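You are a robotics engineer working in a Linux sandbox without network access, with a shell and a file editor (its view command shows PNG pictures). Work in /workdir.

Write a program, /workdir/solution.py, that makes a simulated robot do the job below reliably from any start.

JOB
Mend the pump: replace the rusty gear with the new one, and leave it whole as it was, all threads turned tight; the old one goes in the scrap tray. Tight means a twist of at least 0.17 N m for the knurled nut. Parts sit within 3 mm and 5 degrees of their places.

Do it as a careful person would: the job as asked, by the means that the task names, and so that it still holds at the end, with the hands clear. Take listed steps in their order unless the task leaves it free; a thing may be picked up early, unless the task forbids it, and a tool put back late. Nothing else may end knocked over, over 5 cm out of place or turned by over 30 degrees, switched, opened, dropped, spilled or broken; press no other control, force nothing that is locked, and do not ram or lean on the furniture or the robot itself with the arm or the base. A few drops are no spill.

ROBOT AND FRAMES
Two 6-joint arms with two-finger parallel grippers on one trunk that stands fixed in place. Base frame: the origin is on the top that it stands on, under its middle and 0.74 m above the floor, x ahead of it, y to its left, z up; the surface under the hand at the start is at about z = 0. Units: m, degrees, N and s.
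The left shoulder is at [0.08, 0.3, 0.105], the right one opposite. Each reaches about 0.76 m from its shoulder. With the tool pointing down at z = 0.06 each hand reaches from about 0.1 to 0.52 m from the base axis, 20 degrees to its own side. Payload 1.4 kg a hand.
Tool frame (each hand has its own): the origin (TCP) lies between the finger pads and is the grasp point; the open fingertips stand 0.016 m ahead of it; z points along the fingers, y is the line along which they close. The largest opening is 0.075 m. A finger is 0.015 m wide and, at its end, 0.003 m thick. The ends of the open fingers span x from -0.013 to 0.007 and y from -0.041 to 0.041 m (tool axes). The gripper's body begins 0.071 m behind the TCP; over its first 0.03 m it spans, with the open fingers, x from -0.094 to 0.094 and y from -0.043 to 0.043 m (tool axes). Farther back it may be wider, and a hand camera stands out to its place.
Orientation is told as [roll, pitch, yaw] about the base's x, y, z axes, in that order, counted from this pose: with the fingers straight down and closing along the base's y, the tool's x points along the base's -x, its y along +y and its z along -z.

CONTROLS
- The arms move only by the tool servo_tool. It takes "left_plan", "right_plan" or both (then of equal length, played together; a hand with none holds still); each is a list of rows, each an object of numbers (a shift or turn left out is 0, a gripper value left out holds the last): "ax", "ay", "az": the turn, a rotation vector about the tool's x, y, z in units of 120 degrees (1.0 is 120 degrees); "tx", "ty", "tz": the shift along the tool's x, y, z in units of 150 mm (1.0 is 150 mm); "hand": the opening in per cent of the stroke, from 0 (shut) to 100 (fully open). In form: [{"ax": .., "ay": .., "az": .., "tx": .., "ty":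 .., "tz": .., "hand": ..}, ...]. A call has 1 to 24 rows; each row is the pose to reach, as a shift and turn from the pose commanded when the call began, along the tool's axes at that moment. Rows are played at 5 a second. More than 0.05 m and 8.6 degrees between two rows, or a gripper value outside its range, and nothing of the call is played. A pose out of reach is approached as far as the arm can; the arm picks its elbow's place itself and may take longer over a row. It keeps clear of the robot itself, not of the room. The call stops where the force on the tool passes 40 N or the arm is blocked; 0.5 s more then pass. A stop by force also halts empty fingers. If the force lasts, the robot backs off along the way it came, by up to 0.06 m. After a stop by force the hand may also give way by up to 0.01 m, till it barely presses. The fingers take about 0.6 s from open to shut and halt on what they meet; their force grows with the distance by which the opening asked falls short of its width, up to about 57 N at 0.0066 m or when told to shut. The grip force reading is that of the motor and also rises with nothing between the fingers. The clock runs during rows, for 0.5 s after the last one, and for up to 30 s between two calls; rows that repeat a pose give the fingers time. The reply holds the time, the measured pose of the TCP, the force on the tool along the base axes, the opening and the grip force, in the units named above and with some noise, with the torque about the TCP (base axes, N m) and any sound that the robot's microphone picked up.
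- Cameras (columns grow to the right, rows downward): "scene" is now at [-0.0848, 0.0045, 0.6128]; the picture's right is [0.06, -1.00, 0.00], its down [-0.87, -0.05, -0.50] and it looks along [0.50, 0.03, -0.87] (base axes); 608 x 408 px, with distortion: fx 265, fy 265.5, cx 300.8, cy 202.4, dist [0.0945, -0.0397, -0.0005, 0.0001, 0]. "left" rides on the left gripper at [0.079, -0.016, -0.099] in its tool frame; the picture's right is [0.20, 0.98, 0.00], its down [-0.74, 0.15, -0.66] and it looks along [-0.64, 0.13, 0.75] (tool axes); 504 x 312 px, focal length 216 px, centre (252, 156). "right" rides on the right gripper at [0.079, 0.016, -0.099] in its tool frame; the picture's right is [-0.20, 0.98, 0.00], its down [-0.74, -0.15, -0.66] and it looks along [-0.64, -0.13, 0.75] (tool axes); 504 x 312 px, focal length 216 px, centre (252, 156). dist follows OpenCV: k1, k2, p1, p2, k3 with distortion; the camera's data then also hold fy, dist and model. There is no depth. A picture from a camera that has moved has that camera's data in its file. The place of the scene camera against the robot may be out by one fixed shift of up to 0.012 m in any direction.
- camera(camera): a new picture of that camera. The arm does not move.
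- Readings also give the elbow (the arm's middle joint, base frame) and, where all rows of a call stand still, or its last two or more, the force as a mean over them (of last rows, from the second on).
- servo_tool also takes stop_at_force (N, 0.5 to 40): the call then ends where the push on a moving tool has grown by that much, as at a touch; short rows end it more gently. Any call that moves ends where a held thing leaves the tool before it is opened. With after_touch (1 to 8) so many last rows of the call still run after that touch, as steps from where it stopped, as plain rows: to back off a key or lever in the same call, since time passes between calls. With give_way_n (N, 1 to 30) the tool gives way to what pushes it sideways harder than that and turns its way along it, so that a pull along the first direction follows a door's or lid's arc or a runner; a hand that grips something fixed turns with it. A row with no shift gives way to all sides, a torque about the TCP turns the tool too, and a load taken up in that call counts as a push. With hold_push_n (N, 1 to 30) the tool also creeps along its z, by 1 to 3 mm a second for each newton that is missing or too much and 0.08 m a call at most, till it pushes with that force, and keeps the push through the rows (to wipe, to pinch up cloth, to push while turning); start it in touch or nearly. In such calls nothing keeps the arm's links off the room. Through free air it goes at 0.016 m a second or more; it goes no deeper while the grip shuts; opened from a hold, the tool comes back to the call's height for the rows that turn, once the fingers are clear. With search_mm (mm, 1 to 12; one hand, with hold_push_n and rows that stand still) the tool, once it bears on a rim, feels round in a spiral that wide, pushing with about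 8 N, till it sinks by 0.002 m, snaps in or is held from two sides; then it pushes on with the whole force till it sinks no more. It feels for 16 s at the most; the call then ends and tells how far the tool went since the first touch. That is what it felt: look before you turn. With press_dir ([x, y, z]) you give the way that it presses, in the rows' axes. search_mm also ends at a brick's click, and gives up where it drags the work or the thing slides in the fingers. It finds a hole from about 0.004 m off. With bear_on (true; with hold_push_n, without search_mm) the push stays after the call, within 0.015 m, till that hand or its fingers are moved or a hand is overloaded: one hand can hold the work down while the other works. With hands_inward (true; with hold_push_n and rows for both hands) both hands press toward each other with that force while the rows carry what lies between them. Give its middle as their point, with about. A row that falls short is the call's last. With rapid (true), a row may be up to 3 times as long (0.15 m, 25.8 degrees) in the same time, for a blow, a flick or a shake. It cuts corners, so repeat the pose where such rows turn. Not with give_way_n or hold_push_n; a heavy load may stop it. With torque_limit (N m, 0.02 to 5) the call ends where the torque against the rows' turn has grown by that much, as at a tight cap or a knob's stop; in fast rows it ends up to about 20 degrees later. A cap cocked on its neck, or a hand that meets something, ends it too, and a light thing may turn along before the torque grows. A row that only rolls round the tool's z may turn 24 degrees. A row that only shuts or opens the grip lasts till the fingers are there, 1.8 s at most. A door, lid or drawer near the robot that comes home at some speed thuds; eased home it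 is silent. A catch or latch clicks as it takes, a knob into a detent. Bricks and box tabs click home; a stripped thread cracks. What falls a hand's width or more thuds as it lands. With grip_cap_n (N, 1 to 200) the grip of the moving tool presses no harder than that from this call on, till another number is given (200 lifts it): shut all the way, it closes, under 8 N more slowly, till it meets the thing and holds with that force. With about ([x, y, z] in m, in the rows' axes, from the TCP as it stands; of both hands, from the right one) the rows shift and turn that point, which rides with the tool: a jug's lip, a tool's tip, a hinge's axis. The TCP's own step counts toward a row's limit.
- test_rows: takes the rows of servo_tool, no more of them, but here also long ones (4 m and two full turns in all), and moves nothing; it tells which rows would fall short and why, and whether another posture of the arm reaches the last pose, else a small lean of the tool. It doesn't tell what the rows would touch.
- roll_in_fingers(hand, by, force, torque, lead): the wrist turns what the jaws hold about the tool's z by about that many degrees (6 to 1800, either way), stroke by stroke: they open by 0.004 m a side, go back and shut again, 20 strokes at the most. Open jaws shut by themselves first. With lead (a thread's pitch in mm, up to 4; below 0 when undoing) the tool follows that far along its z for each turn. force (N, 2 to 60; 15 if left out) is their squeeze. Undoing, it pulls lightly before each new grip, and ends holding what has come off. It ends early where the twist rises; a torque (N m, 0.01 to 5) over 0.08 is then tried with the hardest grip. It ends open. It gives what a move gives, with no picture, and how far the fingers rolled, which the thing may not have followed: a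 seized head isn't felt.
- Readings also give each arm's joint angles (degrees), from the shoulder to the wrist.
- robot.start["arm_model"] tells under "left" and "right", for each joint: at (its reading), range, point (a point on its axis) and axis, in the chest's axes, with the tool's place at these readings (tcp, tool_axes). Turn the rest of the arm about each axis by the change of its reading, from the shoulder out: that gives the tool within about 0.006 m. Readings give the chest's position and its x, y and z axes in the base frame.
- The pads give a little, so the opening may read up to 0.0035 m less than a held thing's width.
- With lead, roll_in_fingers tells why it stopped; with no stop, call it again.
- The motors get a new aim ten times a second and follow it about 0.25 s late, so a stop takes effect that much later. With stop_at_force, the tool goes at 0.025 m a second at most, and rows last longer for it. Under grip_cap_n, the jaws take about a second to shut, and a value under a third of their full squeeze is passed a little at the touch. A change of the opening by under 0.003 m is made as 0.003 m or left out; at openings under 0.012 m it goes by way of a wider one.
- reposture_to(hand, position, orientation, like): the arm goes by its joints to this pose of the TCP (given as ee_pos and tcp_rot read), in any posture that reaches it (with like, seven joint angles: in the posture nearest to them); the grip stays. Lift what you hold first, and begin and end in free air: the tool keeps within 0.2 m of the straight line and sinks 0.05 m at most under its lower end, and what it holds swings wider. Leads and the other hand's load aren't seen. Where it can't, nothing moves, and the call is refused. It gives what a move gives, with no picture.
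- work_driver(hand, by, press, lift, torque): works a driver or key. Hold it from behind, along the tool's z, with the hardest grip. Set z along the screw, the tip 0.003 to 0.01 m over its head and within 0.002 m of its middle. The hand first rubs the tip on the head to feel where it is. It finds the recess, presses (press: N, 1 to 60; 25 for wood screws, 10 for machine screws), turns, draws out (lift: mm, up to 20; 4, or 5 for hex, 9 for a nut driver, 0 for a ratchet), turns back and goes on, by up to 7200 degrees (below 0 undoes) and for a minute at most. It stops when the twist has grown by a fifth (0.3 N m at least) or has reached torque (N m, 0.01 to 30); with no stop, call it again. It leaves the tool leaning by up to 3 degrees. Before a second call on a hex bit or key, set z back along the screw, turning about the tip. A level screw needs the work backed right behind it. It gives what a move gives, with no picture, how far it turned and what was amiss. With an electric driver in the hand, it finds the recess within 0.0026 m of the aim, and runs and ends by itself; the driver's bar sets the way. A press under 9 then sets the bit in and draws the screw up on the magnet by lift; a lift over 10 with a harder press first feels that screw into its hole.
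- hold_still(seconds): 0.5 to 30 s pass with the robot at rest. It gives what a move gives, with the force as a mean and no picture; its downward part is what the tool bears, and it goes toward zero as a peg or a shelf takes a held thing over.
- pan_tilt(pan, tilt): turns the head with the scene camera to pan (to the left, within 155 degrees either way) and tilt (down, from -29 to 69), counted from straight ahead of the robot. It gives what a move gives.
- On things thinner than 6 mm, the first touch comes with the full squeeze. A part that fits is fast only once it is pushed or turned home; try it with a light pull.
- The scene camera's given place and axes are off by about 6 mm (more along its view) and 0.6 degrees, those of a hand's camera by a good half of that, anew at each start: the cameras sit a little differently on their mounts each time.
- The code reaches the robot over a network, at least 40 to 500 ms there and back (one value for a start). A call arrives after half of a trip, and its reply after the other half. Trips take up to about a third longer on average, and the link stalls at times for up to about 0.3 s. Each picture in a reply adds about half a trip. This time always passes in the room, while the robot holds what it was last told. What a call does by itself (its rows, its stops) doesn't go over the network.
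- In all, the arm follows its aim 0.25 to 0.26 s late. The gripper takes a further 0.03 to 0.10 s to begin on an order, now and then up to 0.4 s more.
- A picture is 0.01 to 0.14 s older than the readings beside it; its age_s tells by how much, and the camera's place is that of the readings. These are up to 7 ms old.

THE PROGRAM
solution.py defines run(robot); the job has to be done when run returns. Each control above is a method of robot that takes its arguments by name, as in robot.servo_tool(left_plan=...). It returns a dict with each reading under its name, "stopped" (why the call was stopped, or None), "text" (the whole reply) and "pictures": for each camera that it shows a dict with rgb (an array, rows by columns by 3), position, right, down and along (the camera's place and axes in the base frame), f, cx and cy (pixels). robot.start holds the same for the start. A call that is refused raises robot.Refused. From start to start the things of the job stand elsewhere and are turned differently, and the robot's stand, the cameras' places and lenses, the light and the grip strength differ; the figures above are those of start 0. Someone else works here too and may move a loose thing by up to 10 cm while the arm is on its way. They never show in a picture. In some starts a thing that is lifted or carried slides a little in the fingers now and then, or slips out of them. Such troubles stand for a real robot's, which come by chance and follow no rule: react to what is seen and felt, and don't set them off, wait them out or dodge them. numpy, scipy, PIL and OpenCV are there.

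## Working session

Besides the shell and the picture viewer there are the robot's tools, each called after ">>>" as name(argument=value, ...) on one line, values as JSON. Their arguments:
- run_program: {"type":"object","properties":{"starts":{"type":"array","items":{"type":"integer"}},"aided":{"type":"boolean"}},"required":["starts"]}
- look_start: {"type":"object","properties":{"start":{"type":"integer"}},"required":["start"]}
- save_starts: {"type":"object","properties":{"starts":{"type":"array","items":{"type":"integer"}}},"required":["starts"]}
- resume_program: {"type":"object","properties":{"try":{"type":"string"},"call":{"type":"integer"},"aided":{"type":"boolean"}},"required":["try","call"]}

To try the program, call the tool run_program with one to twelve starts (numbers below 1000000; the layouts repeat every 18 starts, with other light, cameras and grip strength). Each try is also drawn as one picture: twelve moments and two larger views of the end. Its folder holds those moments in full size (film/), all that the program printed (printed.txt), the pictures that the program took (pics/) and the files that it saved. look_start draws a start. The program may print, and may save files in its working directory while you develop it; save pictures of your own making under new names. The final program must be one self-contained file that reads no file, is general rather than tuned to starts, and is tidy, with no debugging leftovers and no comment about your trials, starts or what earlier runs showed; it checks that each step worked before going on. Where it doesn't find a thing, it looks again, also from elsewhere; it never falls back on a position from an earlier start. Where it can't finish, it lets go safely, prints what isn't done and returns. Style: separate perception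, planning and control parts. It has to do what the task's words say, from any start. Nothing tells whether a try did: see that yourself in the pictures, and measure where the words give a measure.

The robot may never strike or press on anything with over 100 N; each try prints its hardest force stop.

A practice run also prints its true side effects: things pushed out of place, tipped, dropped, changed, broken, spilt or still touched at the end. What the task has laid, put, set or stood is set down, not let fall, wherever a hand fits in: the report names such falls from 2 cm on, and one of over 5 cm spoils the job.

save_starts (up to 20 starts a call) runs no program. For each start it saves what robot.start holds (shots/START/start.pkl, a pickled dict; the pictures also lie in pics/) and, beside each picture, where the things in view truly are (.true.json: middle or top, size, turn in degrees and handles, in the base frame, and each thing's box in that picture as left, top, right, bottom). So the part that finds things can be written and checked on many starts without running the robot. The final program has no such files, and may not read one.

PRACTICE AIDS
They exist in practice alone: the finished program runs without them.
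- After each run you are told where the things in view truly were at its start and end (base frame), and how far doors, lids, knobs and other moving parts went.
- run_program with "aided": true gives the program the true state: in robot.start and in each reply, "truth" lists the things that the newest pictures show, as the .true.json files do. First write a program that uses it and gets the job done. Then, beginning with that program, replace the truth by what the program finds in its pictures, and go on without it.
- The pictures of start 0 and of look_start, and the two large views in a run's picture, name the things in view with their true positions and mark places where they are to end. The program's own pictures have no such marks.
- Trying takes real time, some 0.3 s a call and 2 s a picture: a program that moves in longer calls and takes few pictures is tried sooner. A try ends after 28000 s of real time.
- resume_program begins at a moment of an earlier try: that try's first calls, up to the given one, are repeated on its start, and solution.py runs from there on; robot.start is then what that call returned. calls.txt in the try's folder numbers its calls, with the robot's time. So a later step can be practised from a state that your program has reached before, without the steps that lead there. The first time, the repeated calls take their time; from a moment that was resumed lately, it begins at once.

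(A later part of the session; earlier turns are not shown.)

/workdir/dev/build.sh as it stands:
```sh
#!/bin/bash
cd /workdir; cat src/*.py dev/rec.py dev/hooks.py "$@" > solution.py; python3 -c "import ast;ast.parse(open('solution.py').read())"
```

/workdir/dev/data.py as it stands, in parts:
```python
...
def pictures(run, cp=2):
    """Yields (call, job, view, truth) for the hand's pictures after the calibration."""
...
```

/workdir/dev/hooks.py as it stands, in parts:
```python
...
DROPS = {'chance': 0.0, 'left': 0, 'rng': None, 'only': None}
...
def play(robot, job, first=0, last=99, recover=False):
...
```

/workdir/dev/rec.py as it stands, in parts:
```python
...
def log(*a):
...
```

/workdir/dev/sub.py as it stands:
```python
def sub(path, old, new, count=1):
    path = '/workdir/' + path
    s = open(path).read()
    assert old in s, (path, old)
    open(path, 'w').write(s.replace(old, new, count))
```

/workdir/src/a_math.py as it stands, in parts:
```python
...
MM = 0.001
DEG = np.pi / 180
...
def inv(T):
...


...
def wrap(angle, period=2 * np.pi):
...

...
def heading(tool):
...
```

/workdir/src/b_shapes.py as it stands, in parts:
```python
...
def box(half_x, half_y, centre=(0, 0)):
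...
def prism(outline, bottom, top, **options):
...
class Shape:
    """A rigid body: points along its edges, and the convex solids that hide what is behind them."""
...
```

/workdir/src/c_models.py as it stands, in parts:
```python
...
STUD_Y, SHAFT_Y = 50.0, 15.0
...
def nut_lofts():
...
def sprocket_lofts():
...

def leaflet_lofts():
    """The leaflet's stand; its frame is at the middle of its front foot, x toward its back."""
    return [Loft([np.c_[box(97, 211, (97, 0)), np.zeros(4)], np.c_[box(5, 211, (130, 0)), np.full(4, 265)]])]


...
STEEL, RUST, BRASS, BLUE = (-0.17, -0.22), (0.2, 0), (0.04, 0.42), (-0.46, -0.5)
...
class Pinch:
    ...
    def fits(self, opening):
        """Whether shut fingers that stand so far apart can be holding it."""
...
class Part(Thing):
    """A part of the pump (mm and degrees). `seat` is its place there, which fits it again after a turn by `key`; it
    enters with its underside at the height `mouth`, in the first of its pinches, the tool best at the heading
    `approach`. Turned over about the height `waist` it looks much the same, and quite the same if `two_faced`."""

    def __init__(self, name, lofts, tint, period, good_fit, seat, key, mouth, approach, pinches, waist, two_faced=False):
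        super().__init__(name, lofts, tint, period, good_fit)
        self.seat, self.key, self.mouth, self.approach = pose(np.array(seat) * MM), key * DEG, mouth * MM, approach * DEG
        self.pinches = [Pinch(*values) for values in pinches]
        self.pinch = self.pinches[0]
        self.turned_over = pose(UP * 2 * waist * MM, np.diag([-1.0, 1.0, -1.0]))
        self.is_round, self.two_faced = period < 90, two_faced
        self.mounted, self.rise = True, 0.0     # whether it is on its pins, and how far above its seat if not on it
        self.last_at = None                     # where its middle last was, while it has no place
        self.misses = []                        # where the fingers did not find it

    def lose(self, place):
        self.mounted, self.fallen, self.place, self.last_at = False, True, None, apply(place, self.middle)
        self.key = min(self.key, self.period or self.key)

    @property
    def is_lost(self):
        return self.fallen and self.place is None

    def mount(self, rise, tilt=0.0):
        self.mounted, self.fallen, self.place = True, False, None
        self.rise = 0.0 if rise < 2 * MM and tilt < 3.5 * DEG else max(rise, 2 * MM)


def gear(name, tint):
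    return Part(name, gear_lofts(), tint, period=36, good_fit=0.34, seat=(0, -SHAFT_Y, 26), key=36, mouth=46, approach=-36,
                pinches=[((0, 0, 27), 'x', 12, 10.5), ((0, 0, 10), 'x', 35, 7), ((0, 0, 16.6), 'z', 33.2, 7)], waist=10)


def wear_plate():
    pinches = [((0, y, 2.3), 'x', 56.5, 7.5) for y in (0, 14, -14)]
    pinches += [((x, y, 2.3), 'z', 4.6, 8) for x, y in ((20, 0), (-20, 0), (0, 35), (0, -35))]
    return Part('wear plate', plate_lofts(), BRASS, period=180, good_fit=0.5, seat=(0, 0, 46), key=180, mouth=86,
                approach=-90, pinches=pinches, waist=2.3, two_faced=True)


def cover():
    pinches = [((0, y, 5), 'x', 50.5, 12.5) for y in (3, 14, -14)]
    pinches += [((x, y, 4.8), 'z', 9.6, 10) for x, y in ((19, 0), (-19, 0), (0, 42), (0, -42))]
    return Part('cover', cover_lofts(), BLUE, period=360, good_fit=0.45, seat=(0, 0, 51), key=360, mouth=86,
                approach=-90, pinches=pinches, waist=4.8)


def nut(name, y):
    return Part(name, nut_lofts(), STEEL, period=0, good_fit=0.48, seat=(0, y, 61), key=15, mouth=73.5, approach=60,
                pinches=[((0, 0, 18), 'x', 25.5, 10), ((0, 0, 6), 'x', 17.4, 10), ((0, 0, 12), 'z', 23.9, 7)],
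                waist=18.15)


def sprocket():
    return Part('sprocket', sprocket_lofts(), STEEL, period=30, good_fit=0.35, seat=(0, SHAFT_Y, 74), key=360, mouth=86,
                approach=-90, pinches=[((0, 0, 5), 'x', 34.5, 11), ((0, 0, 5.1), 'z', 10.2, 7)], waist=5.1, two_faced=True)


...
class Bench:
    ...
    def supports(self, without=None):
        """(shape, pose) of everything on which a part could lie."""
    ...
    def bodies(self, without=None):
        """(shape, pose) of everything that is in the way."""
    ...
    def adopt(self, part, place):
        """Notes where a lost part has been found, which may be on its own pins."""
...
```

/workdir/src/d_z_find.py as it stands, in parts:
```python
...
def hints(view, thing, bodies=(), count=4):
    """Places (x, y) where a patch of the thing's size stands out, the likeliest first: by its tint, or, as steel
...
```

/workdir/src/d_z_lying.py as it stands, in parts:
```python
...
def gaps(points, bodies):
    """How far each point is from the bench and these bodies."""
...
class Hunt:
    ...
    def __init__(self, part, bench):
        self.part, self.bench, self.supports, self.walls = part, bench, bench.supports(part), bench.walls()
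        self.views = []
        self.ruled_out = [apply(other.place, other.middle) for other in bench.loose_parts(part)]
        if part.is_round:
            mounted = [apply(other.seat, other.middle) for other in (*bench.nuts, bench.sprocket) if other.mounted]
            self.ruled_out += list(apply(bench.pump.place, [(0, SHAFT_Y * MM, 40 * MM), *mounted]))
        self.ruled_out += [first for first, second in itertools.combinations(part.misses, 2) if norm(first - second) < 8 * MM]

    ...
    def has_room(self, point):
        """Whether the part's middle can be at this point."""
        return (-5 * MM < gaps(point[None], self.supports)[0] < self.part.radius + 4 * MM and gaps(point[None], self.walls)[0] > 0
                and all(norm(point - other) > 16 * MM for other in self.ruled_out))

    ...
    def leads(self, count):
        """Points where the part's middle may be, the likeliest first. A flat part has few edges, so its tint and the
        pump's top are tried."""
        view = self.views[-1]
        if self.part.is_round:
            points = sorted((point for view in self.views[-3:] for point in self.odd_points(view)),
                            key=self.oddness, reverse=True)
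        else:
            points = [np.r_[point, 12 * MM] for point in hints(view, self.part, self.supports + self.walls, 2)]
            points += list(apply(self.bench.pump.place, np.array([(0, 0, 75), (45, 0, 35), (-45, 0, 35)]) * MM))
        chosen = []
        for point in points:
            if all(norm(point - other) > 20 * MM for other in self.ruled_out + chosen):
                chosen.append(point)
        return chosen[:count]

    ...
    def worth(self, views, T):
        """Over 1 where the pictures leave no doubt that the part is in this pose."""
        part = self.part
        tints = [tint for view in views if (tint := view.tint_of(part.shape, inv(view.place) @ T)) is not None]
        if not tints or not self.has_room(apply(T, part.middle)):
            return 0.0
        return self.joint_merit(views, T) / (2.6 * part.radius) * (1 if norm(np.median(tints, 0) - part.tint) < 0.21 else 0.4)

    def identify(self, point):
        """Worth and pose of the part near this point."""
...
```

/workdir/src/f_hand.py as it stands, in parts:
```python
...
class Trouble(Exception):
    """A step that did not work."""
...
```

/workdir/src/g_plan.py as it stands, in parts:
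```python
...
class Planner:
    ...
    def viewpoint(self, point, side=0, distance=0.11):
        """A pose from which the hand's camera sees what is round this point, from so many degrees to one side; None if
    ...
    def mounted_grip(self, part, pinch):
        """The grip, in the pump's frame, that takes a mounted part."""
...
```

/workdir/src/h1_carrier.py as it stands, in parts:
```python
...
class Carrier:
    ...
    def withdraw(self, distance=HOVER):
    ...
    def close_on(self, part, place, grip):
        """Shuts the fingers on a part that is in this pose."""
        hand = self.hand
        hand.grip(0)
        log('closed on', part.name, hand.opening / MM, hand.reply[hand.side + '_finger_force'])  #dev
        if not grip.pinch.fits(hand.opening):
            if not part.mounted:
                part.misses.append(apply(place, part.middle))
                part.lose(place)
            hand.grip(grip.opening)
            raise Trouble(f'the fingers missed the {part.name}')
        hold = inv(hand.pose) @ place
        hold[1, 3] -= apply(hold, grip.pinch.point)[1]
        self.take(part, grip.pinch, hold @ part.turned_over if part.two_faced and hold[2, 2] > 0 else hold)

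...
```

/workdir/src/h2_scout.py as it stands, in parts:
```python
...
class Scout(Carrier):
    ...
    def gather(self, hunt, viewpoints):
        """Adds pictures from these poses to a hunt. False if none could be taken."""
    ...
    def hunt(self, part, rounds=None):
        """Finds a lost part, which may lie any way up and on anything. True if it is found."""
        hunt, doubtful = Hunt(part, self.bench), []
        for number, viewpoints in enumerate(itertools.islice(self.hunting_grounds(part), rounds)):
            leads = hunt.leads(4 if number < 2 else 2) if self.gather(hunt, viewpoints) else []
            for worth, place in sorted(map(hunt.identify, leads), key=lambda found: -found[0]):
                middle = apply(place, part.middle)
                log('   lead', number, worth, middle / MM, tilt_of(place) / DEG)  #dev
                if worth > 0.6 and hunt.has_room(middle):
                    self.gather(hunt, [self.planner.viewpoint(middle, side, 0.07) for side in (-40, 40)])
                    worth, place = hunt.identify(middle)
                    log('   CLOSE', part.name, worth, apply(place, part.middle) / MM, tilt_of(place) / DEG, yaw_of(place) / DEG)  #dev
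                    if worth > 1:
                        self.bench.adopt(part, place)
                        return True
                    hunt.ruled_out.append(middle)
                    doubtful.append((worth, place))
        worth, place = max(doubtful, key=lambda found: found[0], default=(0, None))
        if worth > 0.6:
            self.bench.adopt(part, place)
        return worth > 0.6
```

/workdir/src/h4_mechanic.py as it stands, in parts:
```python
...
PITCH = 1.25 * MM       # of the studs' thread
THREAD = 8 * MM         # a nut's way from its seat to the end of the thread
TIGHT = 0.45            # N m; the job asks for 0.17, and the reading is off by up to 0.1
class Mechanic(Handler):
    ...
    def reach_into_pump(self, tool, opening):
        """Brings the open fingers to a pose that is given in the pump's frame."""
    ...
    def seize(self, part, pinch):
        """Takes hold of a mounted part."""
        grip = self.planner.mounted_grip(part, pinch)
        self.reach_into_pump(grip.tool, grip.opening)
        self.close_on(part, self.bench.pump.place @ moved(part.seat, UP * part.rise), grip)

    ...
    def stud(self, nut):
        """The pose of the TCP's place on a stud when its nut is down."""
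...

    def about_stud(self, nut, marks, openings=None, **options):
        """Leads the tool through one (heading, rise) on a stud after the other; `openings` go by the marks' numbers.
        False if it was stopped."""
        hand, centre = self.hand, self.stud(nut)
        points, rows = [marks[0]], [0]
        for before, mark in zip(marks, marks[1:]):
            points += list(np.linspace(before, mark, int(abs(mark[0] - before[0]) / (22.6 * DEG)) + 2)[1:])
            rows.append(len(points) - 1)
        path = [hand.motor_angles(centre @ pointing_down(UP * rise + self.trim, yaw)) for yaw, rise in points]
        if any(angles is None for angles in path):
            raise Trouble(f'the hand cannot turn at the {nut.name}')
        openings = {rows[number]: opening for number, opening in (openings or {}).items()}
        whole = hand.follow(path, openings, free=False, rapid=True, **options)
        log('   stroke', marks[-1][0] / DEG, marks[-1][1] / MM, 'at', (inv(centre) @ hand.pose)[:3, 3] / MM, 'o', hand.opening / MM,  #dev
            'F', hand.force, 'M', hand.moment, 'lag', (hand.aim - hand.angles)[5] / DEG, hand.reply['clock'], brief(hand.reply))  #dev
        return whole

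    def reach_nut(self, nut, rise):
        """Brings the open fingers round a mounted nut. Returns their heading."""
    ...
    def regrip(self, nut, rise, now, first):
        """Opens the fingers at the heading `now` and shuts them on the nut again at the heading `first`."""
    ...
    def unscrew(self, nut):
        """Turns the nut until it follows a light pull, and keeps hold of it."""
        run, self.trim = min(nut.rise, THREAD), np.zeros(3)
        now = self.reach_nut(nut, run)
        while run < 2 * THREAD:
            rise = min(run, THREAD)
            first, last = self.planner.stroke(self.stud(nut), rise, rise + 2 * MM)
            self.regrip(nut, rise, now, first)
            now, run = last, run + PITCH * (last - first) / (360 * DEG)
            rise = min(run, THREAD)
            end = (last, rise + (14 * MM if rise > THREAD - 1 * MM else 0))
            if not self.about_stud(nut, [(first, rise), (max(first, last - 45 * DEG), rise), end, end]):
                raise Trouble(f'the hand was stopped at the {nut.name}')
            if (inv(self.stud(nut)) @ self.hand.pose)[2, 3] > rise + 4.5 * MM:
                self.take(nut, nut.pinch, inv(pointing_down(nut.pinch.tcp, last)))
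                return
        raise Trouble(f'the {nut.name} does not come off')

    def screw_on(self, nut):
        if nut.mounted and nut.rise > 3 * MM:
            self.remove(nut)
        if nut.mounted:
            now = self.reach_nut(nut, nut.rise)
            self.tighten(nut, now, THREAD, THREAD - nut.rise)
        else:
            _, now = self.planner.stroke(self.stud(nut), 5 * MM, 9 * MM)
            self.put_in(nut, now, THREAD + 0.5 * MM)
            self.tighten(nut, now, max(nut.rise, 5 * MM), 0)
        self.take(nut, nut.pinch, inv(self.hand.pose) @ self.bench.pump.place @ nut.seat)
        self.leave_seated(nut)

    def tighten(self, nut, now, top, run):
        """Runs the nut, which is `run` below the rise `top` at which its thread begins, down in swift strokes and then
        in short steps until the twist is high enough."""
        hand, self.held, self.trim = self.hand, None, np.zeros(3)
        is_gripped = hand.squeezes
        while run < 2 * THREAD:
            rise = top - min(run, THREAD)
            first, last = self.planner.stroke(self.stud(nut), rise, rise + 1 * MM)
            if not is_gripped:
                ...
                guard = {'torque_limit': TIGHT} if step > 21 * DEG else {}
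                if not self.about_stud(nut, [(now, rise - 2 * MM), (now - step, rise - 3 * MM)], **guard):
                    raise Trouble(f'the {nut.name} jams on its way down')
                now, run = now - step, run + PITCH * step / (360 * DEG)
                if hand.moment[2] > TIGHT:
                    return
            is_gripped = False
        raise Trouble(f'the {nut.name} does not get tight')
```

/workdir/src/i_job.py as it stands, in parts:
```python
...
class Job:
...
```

View /tmp/a.png

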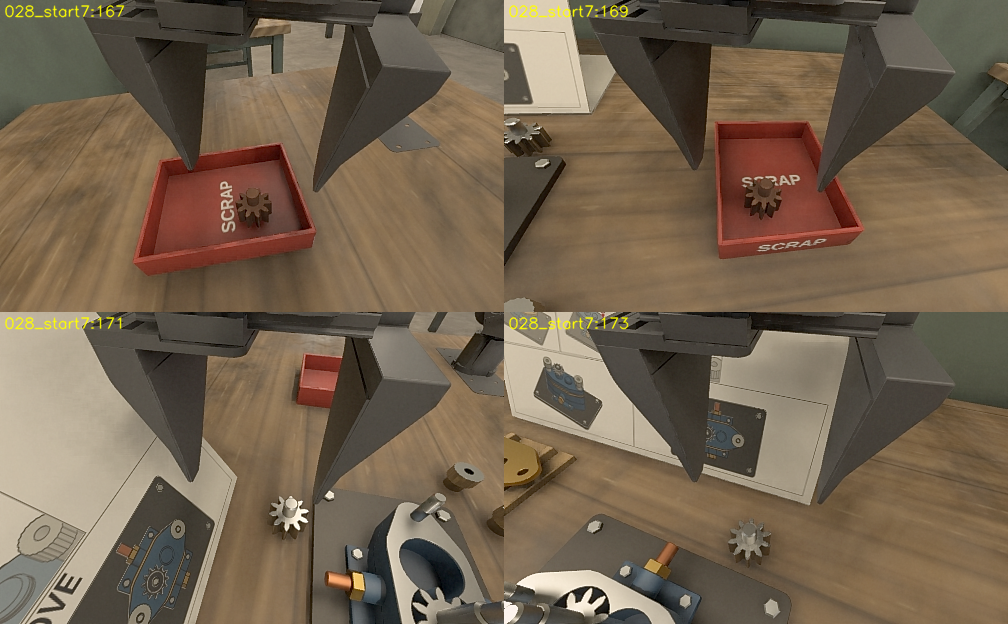

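```bash
cd /workdir; python3 - <<'E'
exec(open('/workdir/dev/sub.py').read())
# --- evidence per part
sub('src/c_models.py', '''    `approach`. Turned over about the height `waist` it looks much the same, and quite the same if `two_faced`."""

    def __init__(self, name, lofts, tint, period, good_fit, seat, key, mouth, approach, pinches, waist, two_faced=False):
        super().__init__(name, lofts, tint, period, good_fit)
''', '''    `approach`. Turned over about the height `waist` it looks much the same, and quite the same if `two_faced`.
    Lying any way up, it counts as found where `evidence` of its outline fits the pictures."""

    def __init__(self, name, lofts, tint, period, good_fit, evidence, seat, key, mouth, approach, pinches, waist,
                 two_faced=False):
        super().__init__(name, lofts, tint, period, good_fit)
        self.evidence = evidence * MM
''')
sub('src/c_models.py', '''period=36, good_fit=0.34, seat=(0, -SHAFT_Y, 26), key=36, mouth=46, approach=-36,
                pinches=[((0, 0, 27), 'x', 12, 10.5), ((0, 0, 10), 'x', 35, 7), ((0, 0, 16.6), 'z', 33.2, 7)], waist=10)''',
'''period=36, good_fit=0.34, evidence=85, seat=(0, -SHAFT_Y, 26), key=36,
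                mouth=46, approach=-36, pinches=pinches, waist=10)''')
sub('src/c_models.py', '''def gear(name, tint):
''', '''def gear(name, tint):
    pinches = [((0, 0, 27), 'x', 12, 10.5), ((0, 0, 10), 'x', 35, 7), ((0, 0, 16.6), 'z', 33.2, 7)]
''')
sub('src/c_models.py', '''period=180, good_fit=0.5, seat=(0, 0, 46), key=180, mouth=86,
                approach=-90''', '''period=180, good_fit=0.5, evidence=165, seat=(0, 0, 46), key=180,
                mouth=86, approach=-90''')
sub('src/c_models.py', '''period=360, good_fit=0.45, seat=(0, 0, 51), key=360, mouth=86,
                approach=-90''', '''period=360, good_fit=0.45, evidence=165, seat=(0, 0, 51), key=360,
                mouth=86, approach=-90''')
sub('src/c_models.py', "'x', 50.5, 12.5)", "'x', 50.5, 13.8)")
sub('src/c_models.py', '''    return Part(name, nut_lofts(), STEEL, period=0, good_fit=0.48, seat=(0, y, 61), key=15, mouth=73.5, approach=60,
                pinches=[((0, 0, 18), 'x', 25.5, 10), ((0, 0, 6), 'x', 17.4, 10), ((0, 0, 12), 'z', 23.9, 7)],
                waist=18.15)''', '''    pinches = [((0, 0, 18), 'x', 25.5, 10), ((0, 0, 6), 'x', 17.4, 10), ((0, 0, 12), 'z', 23.9, 7)]
    return Part(name, nut_lofts(), STEEL, period=0, good_fit=0.48, evidence=34, seat=(0, y, 61), key=15,
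                mouth=73.5, approach=60, pinches=pinches, waist=18.15)''')
sub('src/c_models.py', '''    return Part('sprocket', sprocket_lofts(), STEEL, period=30, good_fit=0.35, seat=(0, SHAFT_Y, 74), key=360, mouth=86,
                approach=-90, pinches=[((0, 0, 5), 'x', 34.5, 11), ((0, 0, 5.1), 'z', 10.2, 7)], waist=5.1, two_faced=True)''',
'''    pinches = [((0, 0, 5), 'x', 34.5, 11), ((0, 0, 5.1), 'z', 10.2, 7)]
    return Part('sprocket', sprocket_lofts(), STEEL, period=30, good_fit=0.35, evidence=46, seat=(0, SHAFT_Y, 74), key=360,
                mouth=86, approach=-90, pinches=pinches, waist=5.1, two_faced=True)''')
sub('src/c_models.py', '''def leaflet_lofts():''', '''TRAY_FLOOR = Shape([prism(box(72, 57), 0, 4)], 20 * MM)


def leaflet_lofts():''')
sub('src/d_z_lying.py', '''        self.views = []
        self.ruled_out''', '''        if bench.tray.place is not None:
            self.supports.append((TRAY_FLOOR, bench.tray.place))
        self.views = []
        self.ruled_out''')
sub('src/d_z_lying.py', '''        return (-5 * MM < gaps(point[None], self.supports)[0] < self.part.radius + 4 * MM and gaps(point[None], self.walls)[0] > 0
''', '''        return (-5 * MM < gaps(point[None], self.supports)[0] < self.part.radius + 7 * MM and gaps(point[None], self.walls)[0] > 0
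''')
sub('src/d_z_lying.py', "hints(view, self.part, self.supports + self.walls, 2)", "hints(view, self.part, self.bench.bodies(self.part), 2)")
sub('src/d_z_lying.py', "/ (2.6 * part.radius) *", "/ part.evidence *")
sub('src/h2_scout.py', '''                if worth > 0.6 and hunt.has_room(middle):
                    self.gather(hunt, [self.planner.viewpoint(middle, side, 0.07) for side in (-40, 40)])
                    worth, place = hunt.identify(middle)
''', '''                if worth < 0.6 or not hunt.has_room(middle):
                    continue
                if self.gather(hunt, [self.planner.viewpoint(middle, side, 0.07) for side in (-40, 40)]):
                    worth, place = hunt.identify(middle)
''')
sub('src/h2_scout.py', '''                    hunt.ruled_out.append(middle)
                    doubtful.append((worth, place))
        worth, place = max(doubtful, key=lambda found: found[0], default=(0, None))
        if worth > 0.6:
            self.bench.adopt(part, place)
        return worth > 0.6
''', '''                    if worth > 0.6 and rounds is None:
                        doubtful.append((worth, place))
                hunt.ruled_out.append(middle)
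        if doubtful:
            self.bench.adopt(part, max(doubtful, key=lambda found: found[0])[1])
        return bool(doubtful)
''')
sub('src/h2_scout.py', '''"""Finds a lost part, which may lie any way up and on anything. True if it is found."""''',
 '''"""Finds a lost part, which may lie any way up and on anything; when all else has been searched, a doubtful find
        will do. True if it is found."""''')
# --- cover grip
sub('src/h1_carrier.py', '''        hand.grip(0)
        log('closed on\'''', '''        if not hand.squeezes:
            hand.grip(0)
        log('closed on\'''')
sub('src/h4_mechanic.py', '''        """Takes hold of a mounted part."""
        grip = self.planner.mounted_grip(part, pinch)
        self.reach_into_pump(grip.tool, grip.opening)
''', '''        """Takes hold of a mounted part; a little higher up if the fingertips meet something wider under it."""
        hand, grip = self.hand, self.planner.mounted_grip(part, pinch)
        self.reach_into_pump(grip.tool, grip.opening)
        hand.grip(0)
        if hand.opening > pinch.width + 2 * MM:
            log('too wide', hand.opening / MM)  #dev
            hand.grip(grip.opening)
            self.withdraw(2 * MM)
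''')
# --- nuts
sub('src/h4_mechanic.py', '''        now = self.reach_nut(nut, run)
        while run < 2 * THREAD:
            rise = min(run, THREAD)
''', '''        now = self.reach_nut(nut, run)
        if run > THREAD / 2:        # a thread that has only just caught lets go again after it has been turned in a little
            self.regrip(nut, run, now, now)
            self.about_stud(nut, [(now, run - 2 * MM), (now - 60 * DEG, run - 2 * MM)], torque_limit=TIGHT)
            now = self.heading_at(nut, now)
        while run < 2 * THREAD:
            rise = min(run, THREAD)
''')
sub('src/h4_mechanic.py', '''    def about_stud(self''', '''    def heading_at(self, nut, near):
        """The tool's heading on a stud, counted so that it is near the given one."""
        return near + wrap(heading(inv(self.stud(nut)) @ self.hand.pose) - near)

    def about_stud(self''')
sub('src/h4_mechanic.py', '''            self.tighten(nut, now, max(nut.rise, 5 * MM), 0)''', '''            self.tighten(nut, self.heading_at(nut, now), max(nut.rise, 5 * MM), 0)''')
sub('src/h4_mechanic.py', '''                if not self.about_stud(nut, [(now, rise - 2 * MM), (now - step, rise - 3 * MM)], **guard):
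                    raise Trouble(f'the {nut.name} jams on its way down')
                now, run = now - step, run + PITCH * step / (360 * DEG)
                if hand.moment[2] > TIGHT:
                    return
''', '''                whole = self.about_stud(nut, [(now, rise - 2 * MM), (now - step, rise - 3 * MM)], **guard)
                if not nut.pinch.fits(hand.opening):
                    raise Trouble(f'the fingers lost the {nut.name}')
                if hand.moment[2] > TIGHT:
                    return
                if not whole:
                    step = max(now - self.heading_at(nut, now - step / 2), 5 * DEG)
                now, run = now - step, run + PITCH * step / (360 * DEG)
''')
E
grep -n "def screw_on" -A45 src/h4_mechanic.py
```

```text
249:    def screw_on(self, nut):
250-        if nut.mounted and nut.rise > 3 * MM:
251-            self.remove(nut)
252-        if nut.mounted:
253-            now = self.reach_nut(nut, nut.rise)
254-            self.tighten(nut, now, THREAD, THREAD - nut.rise)
255-        else:
256-            _, now = self.planner.stroke(self.stud(nut), 5 * MM, 9 * MM)
257-            self.put_in(nut, now, THREAD + 0.5 * MM)
258-            self.tighten(nut, self.heading_at(nut, now), max(nut.rise, 5 * MM), 0)
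259-        self.take(nut, nut.pinch, inv(self.hand.pose) @ self.bench.pump.place @ nut.seat)
260-        self.leave_seated(nut)
261-
262-    def tighten(self, nut, now, top, run):
263-        """Runs the nut, which is `run` below the rise `top` at which its thread begins, down in swift strokes and then
264-        in short steps until the twist is high enough."""
265-        hand, self.held, self.trim = self.hand, None, np.zeros(3)
266-        is_gripped = hand.squeezes
267-        while run < 2 * THREAD:
268-            rise = top - min(run, THREAD)
269-            first, last = self.planner.stroke(self.stud(nut), rise, rise + 1 * MM)
270-            if not is_gripped:
271-                self.regrip(nut, rise, now, last)
272-                now = last
273-            while now > first + 1 * DEG:
274-                step = 5 * DEG if hand.moment[2] > 0.6 * TIGHT else 20 * DEG if run > THREAD - 2 * MM else 180 * DEG
275-                step = min(step, now - first)
276-                guard = {'torque_limit': TIGHT} if step > 21 * DEG else {}
277-                whole = self.about_stud(nut, [(now, rise - 2 * MM), (now - step, rise - 3 * MM)], **guard)
278-                if not nut.pinch.fits(hand.opening):
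279-                    raise Trouble(f'the fingers lost the {nut.name}')
280-                if hand.moment[2] > TIGHT:
281-                    return
282-                if not whole:
283-                    step = max(now - self.heading_at(nut, now - step / 2), 5 * DEG)
284-                now, run = now - step, run + PITCH * step / (360 * DEG)
285-            is_gripped = False
286-        raise Trouble(f'the {nut.name} does not get tight')
```

```bash
cd /workdir; python3 - <<'E'
exec(open('/workdir/dev/sub.py').read())
sub('src/h4_mechanic.py', '''            while now > first + 1 * DEG:
                step = 5 * DEG if hand.moment[2] > 0.6 * TIGHT else 20 * DEG if run > THREAD - 2 * MM else 180 * DEG
                step = min(step, now - first)
                guard = {'torque_limit': TIGHT} if step > 21 * DEG else {}
                whole = self.about_stud(nut, [(now, rise - 2 * MM), (now - step, rise - 3 * MM)], **guard)
                if not nut.pinch.fits(hand.opening):
                    raise Trouble(f'the fingers lost the {nut.name}')
                if hand.moment[2] > TIGHT:
                    return
                if not whole:
                    step = max(now - self.heading_at(nut, now - step / 2), 5 * DEG)
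                now, run = now - step, run + PITCH * step / (360 * DEG)
''', '''            swift = run < THREAD - 2 * MM
            while now > first + 1 * DEG:
                step = min(now - first, (5 if hand.moment[2] > 0.6 * TIGHT else 180 if swift else 20) * DEG)
                guard = {'torque_limit': TIGHT} if step > 21 * DEG else {}
                if not self.about_stud(nut, [(now, rise - 2 * MM), (now - step, rise - 3 * MM)], **guard):
                    step, swift = max(now - self.heading_at(nut, now - step / 2), 5 * DEG), False
                if not nut.pinch.fits(hand.opening):
                    raise Trouble(f'the fingers lost the {nut.name}')
                if hand.moment[2] > TIGHT:
                    return
                now, run = now - step, run + PITCH * step / (360 * DEG)
''')
E
cat > dev/m.py <<'E'
def main(robot):
    seed = int(abs(robot.start['left_force'][0] * 1e3 + robot.start['left_ee_pos'][2] * 1e6))
    DROPS.update(chance=0.2, left=3, rng=np.random.default_rng(seed))
    play(robot, Job(robot))
E
dev/build.sh dev/m.py; OMP_NUM_THREADS=1 timeout 500 python3 dev/fake.py "range(3)" | tail -5
```

```text
0 15r/0.1s [224, 150, 0] 0 [180, 180] [236, 90, 0] 0 [180, 180] [176, 102, 0] 0 [324, 381, 17] 0 [404, 381, 17] 0 tray 12 27r/0.2s | new g p0 z37.5 l0 o27 -24 | wear  p0 z9.8 l0 o72 -90 | cover p0 z18.8 l0 o66 -90 | first p0 z28.0 l0 o40 60 | secon p0 z28.0 l0 o40 60 | sproc p0 z16.3 l0 o50 -90 3s
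1 5r/0.0s [224, 150, 0] 0 [180, 180] [236, 90, 0] 0 [180, 180] [176, 102, 0] 0 [343, 391, 17] -1 [422, 390, 17] -1 tray 0 22r/0.2s | new g p0 z37.5 l0 o27 -51 | wear  p0 z9.8 l0 o72 -90 | cover p0 z18.8 l0 o66 -90 | first p0 z28.0 l0 o40 60 | secon p0 z28.0 l0 o40 60 | sproc p0 z16.3 l0 o50 -90 3s
2 11r/0.0s [224, 150, 0] 0 [180, 180] [236, 90, 0] 0 [180, 180] [176, 102, 0] 0 [335, 399, 17] 0 [415, 399, 17] 0 tray 12 27r/0.2s | new g p0 z37.5 l0 o27 -45 | wear  p0 z9.8 l0 o72 -90 | cover p0 z18.8 l0 o66 -90 | first p0 z28.0 l0 o40 60 | secon p0 z28.0 l0 o40 60 | sproc p0 z16.3 l0 o50 -90 3s
```

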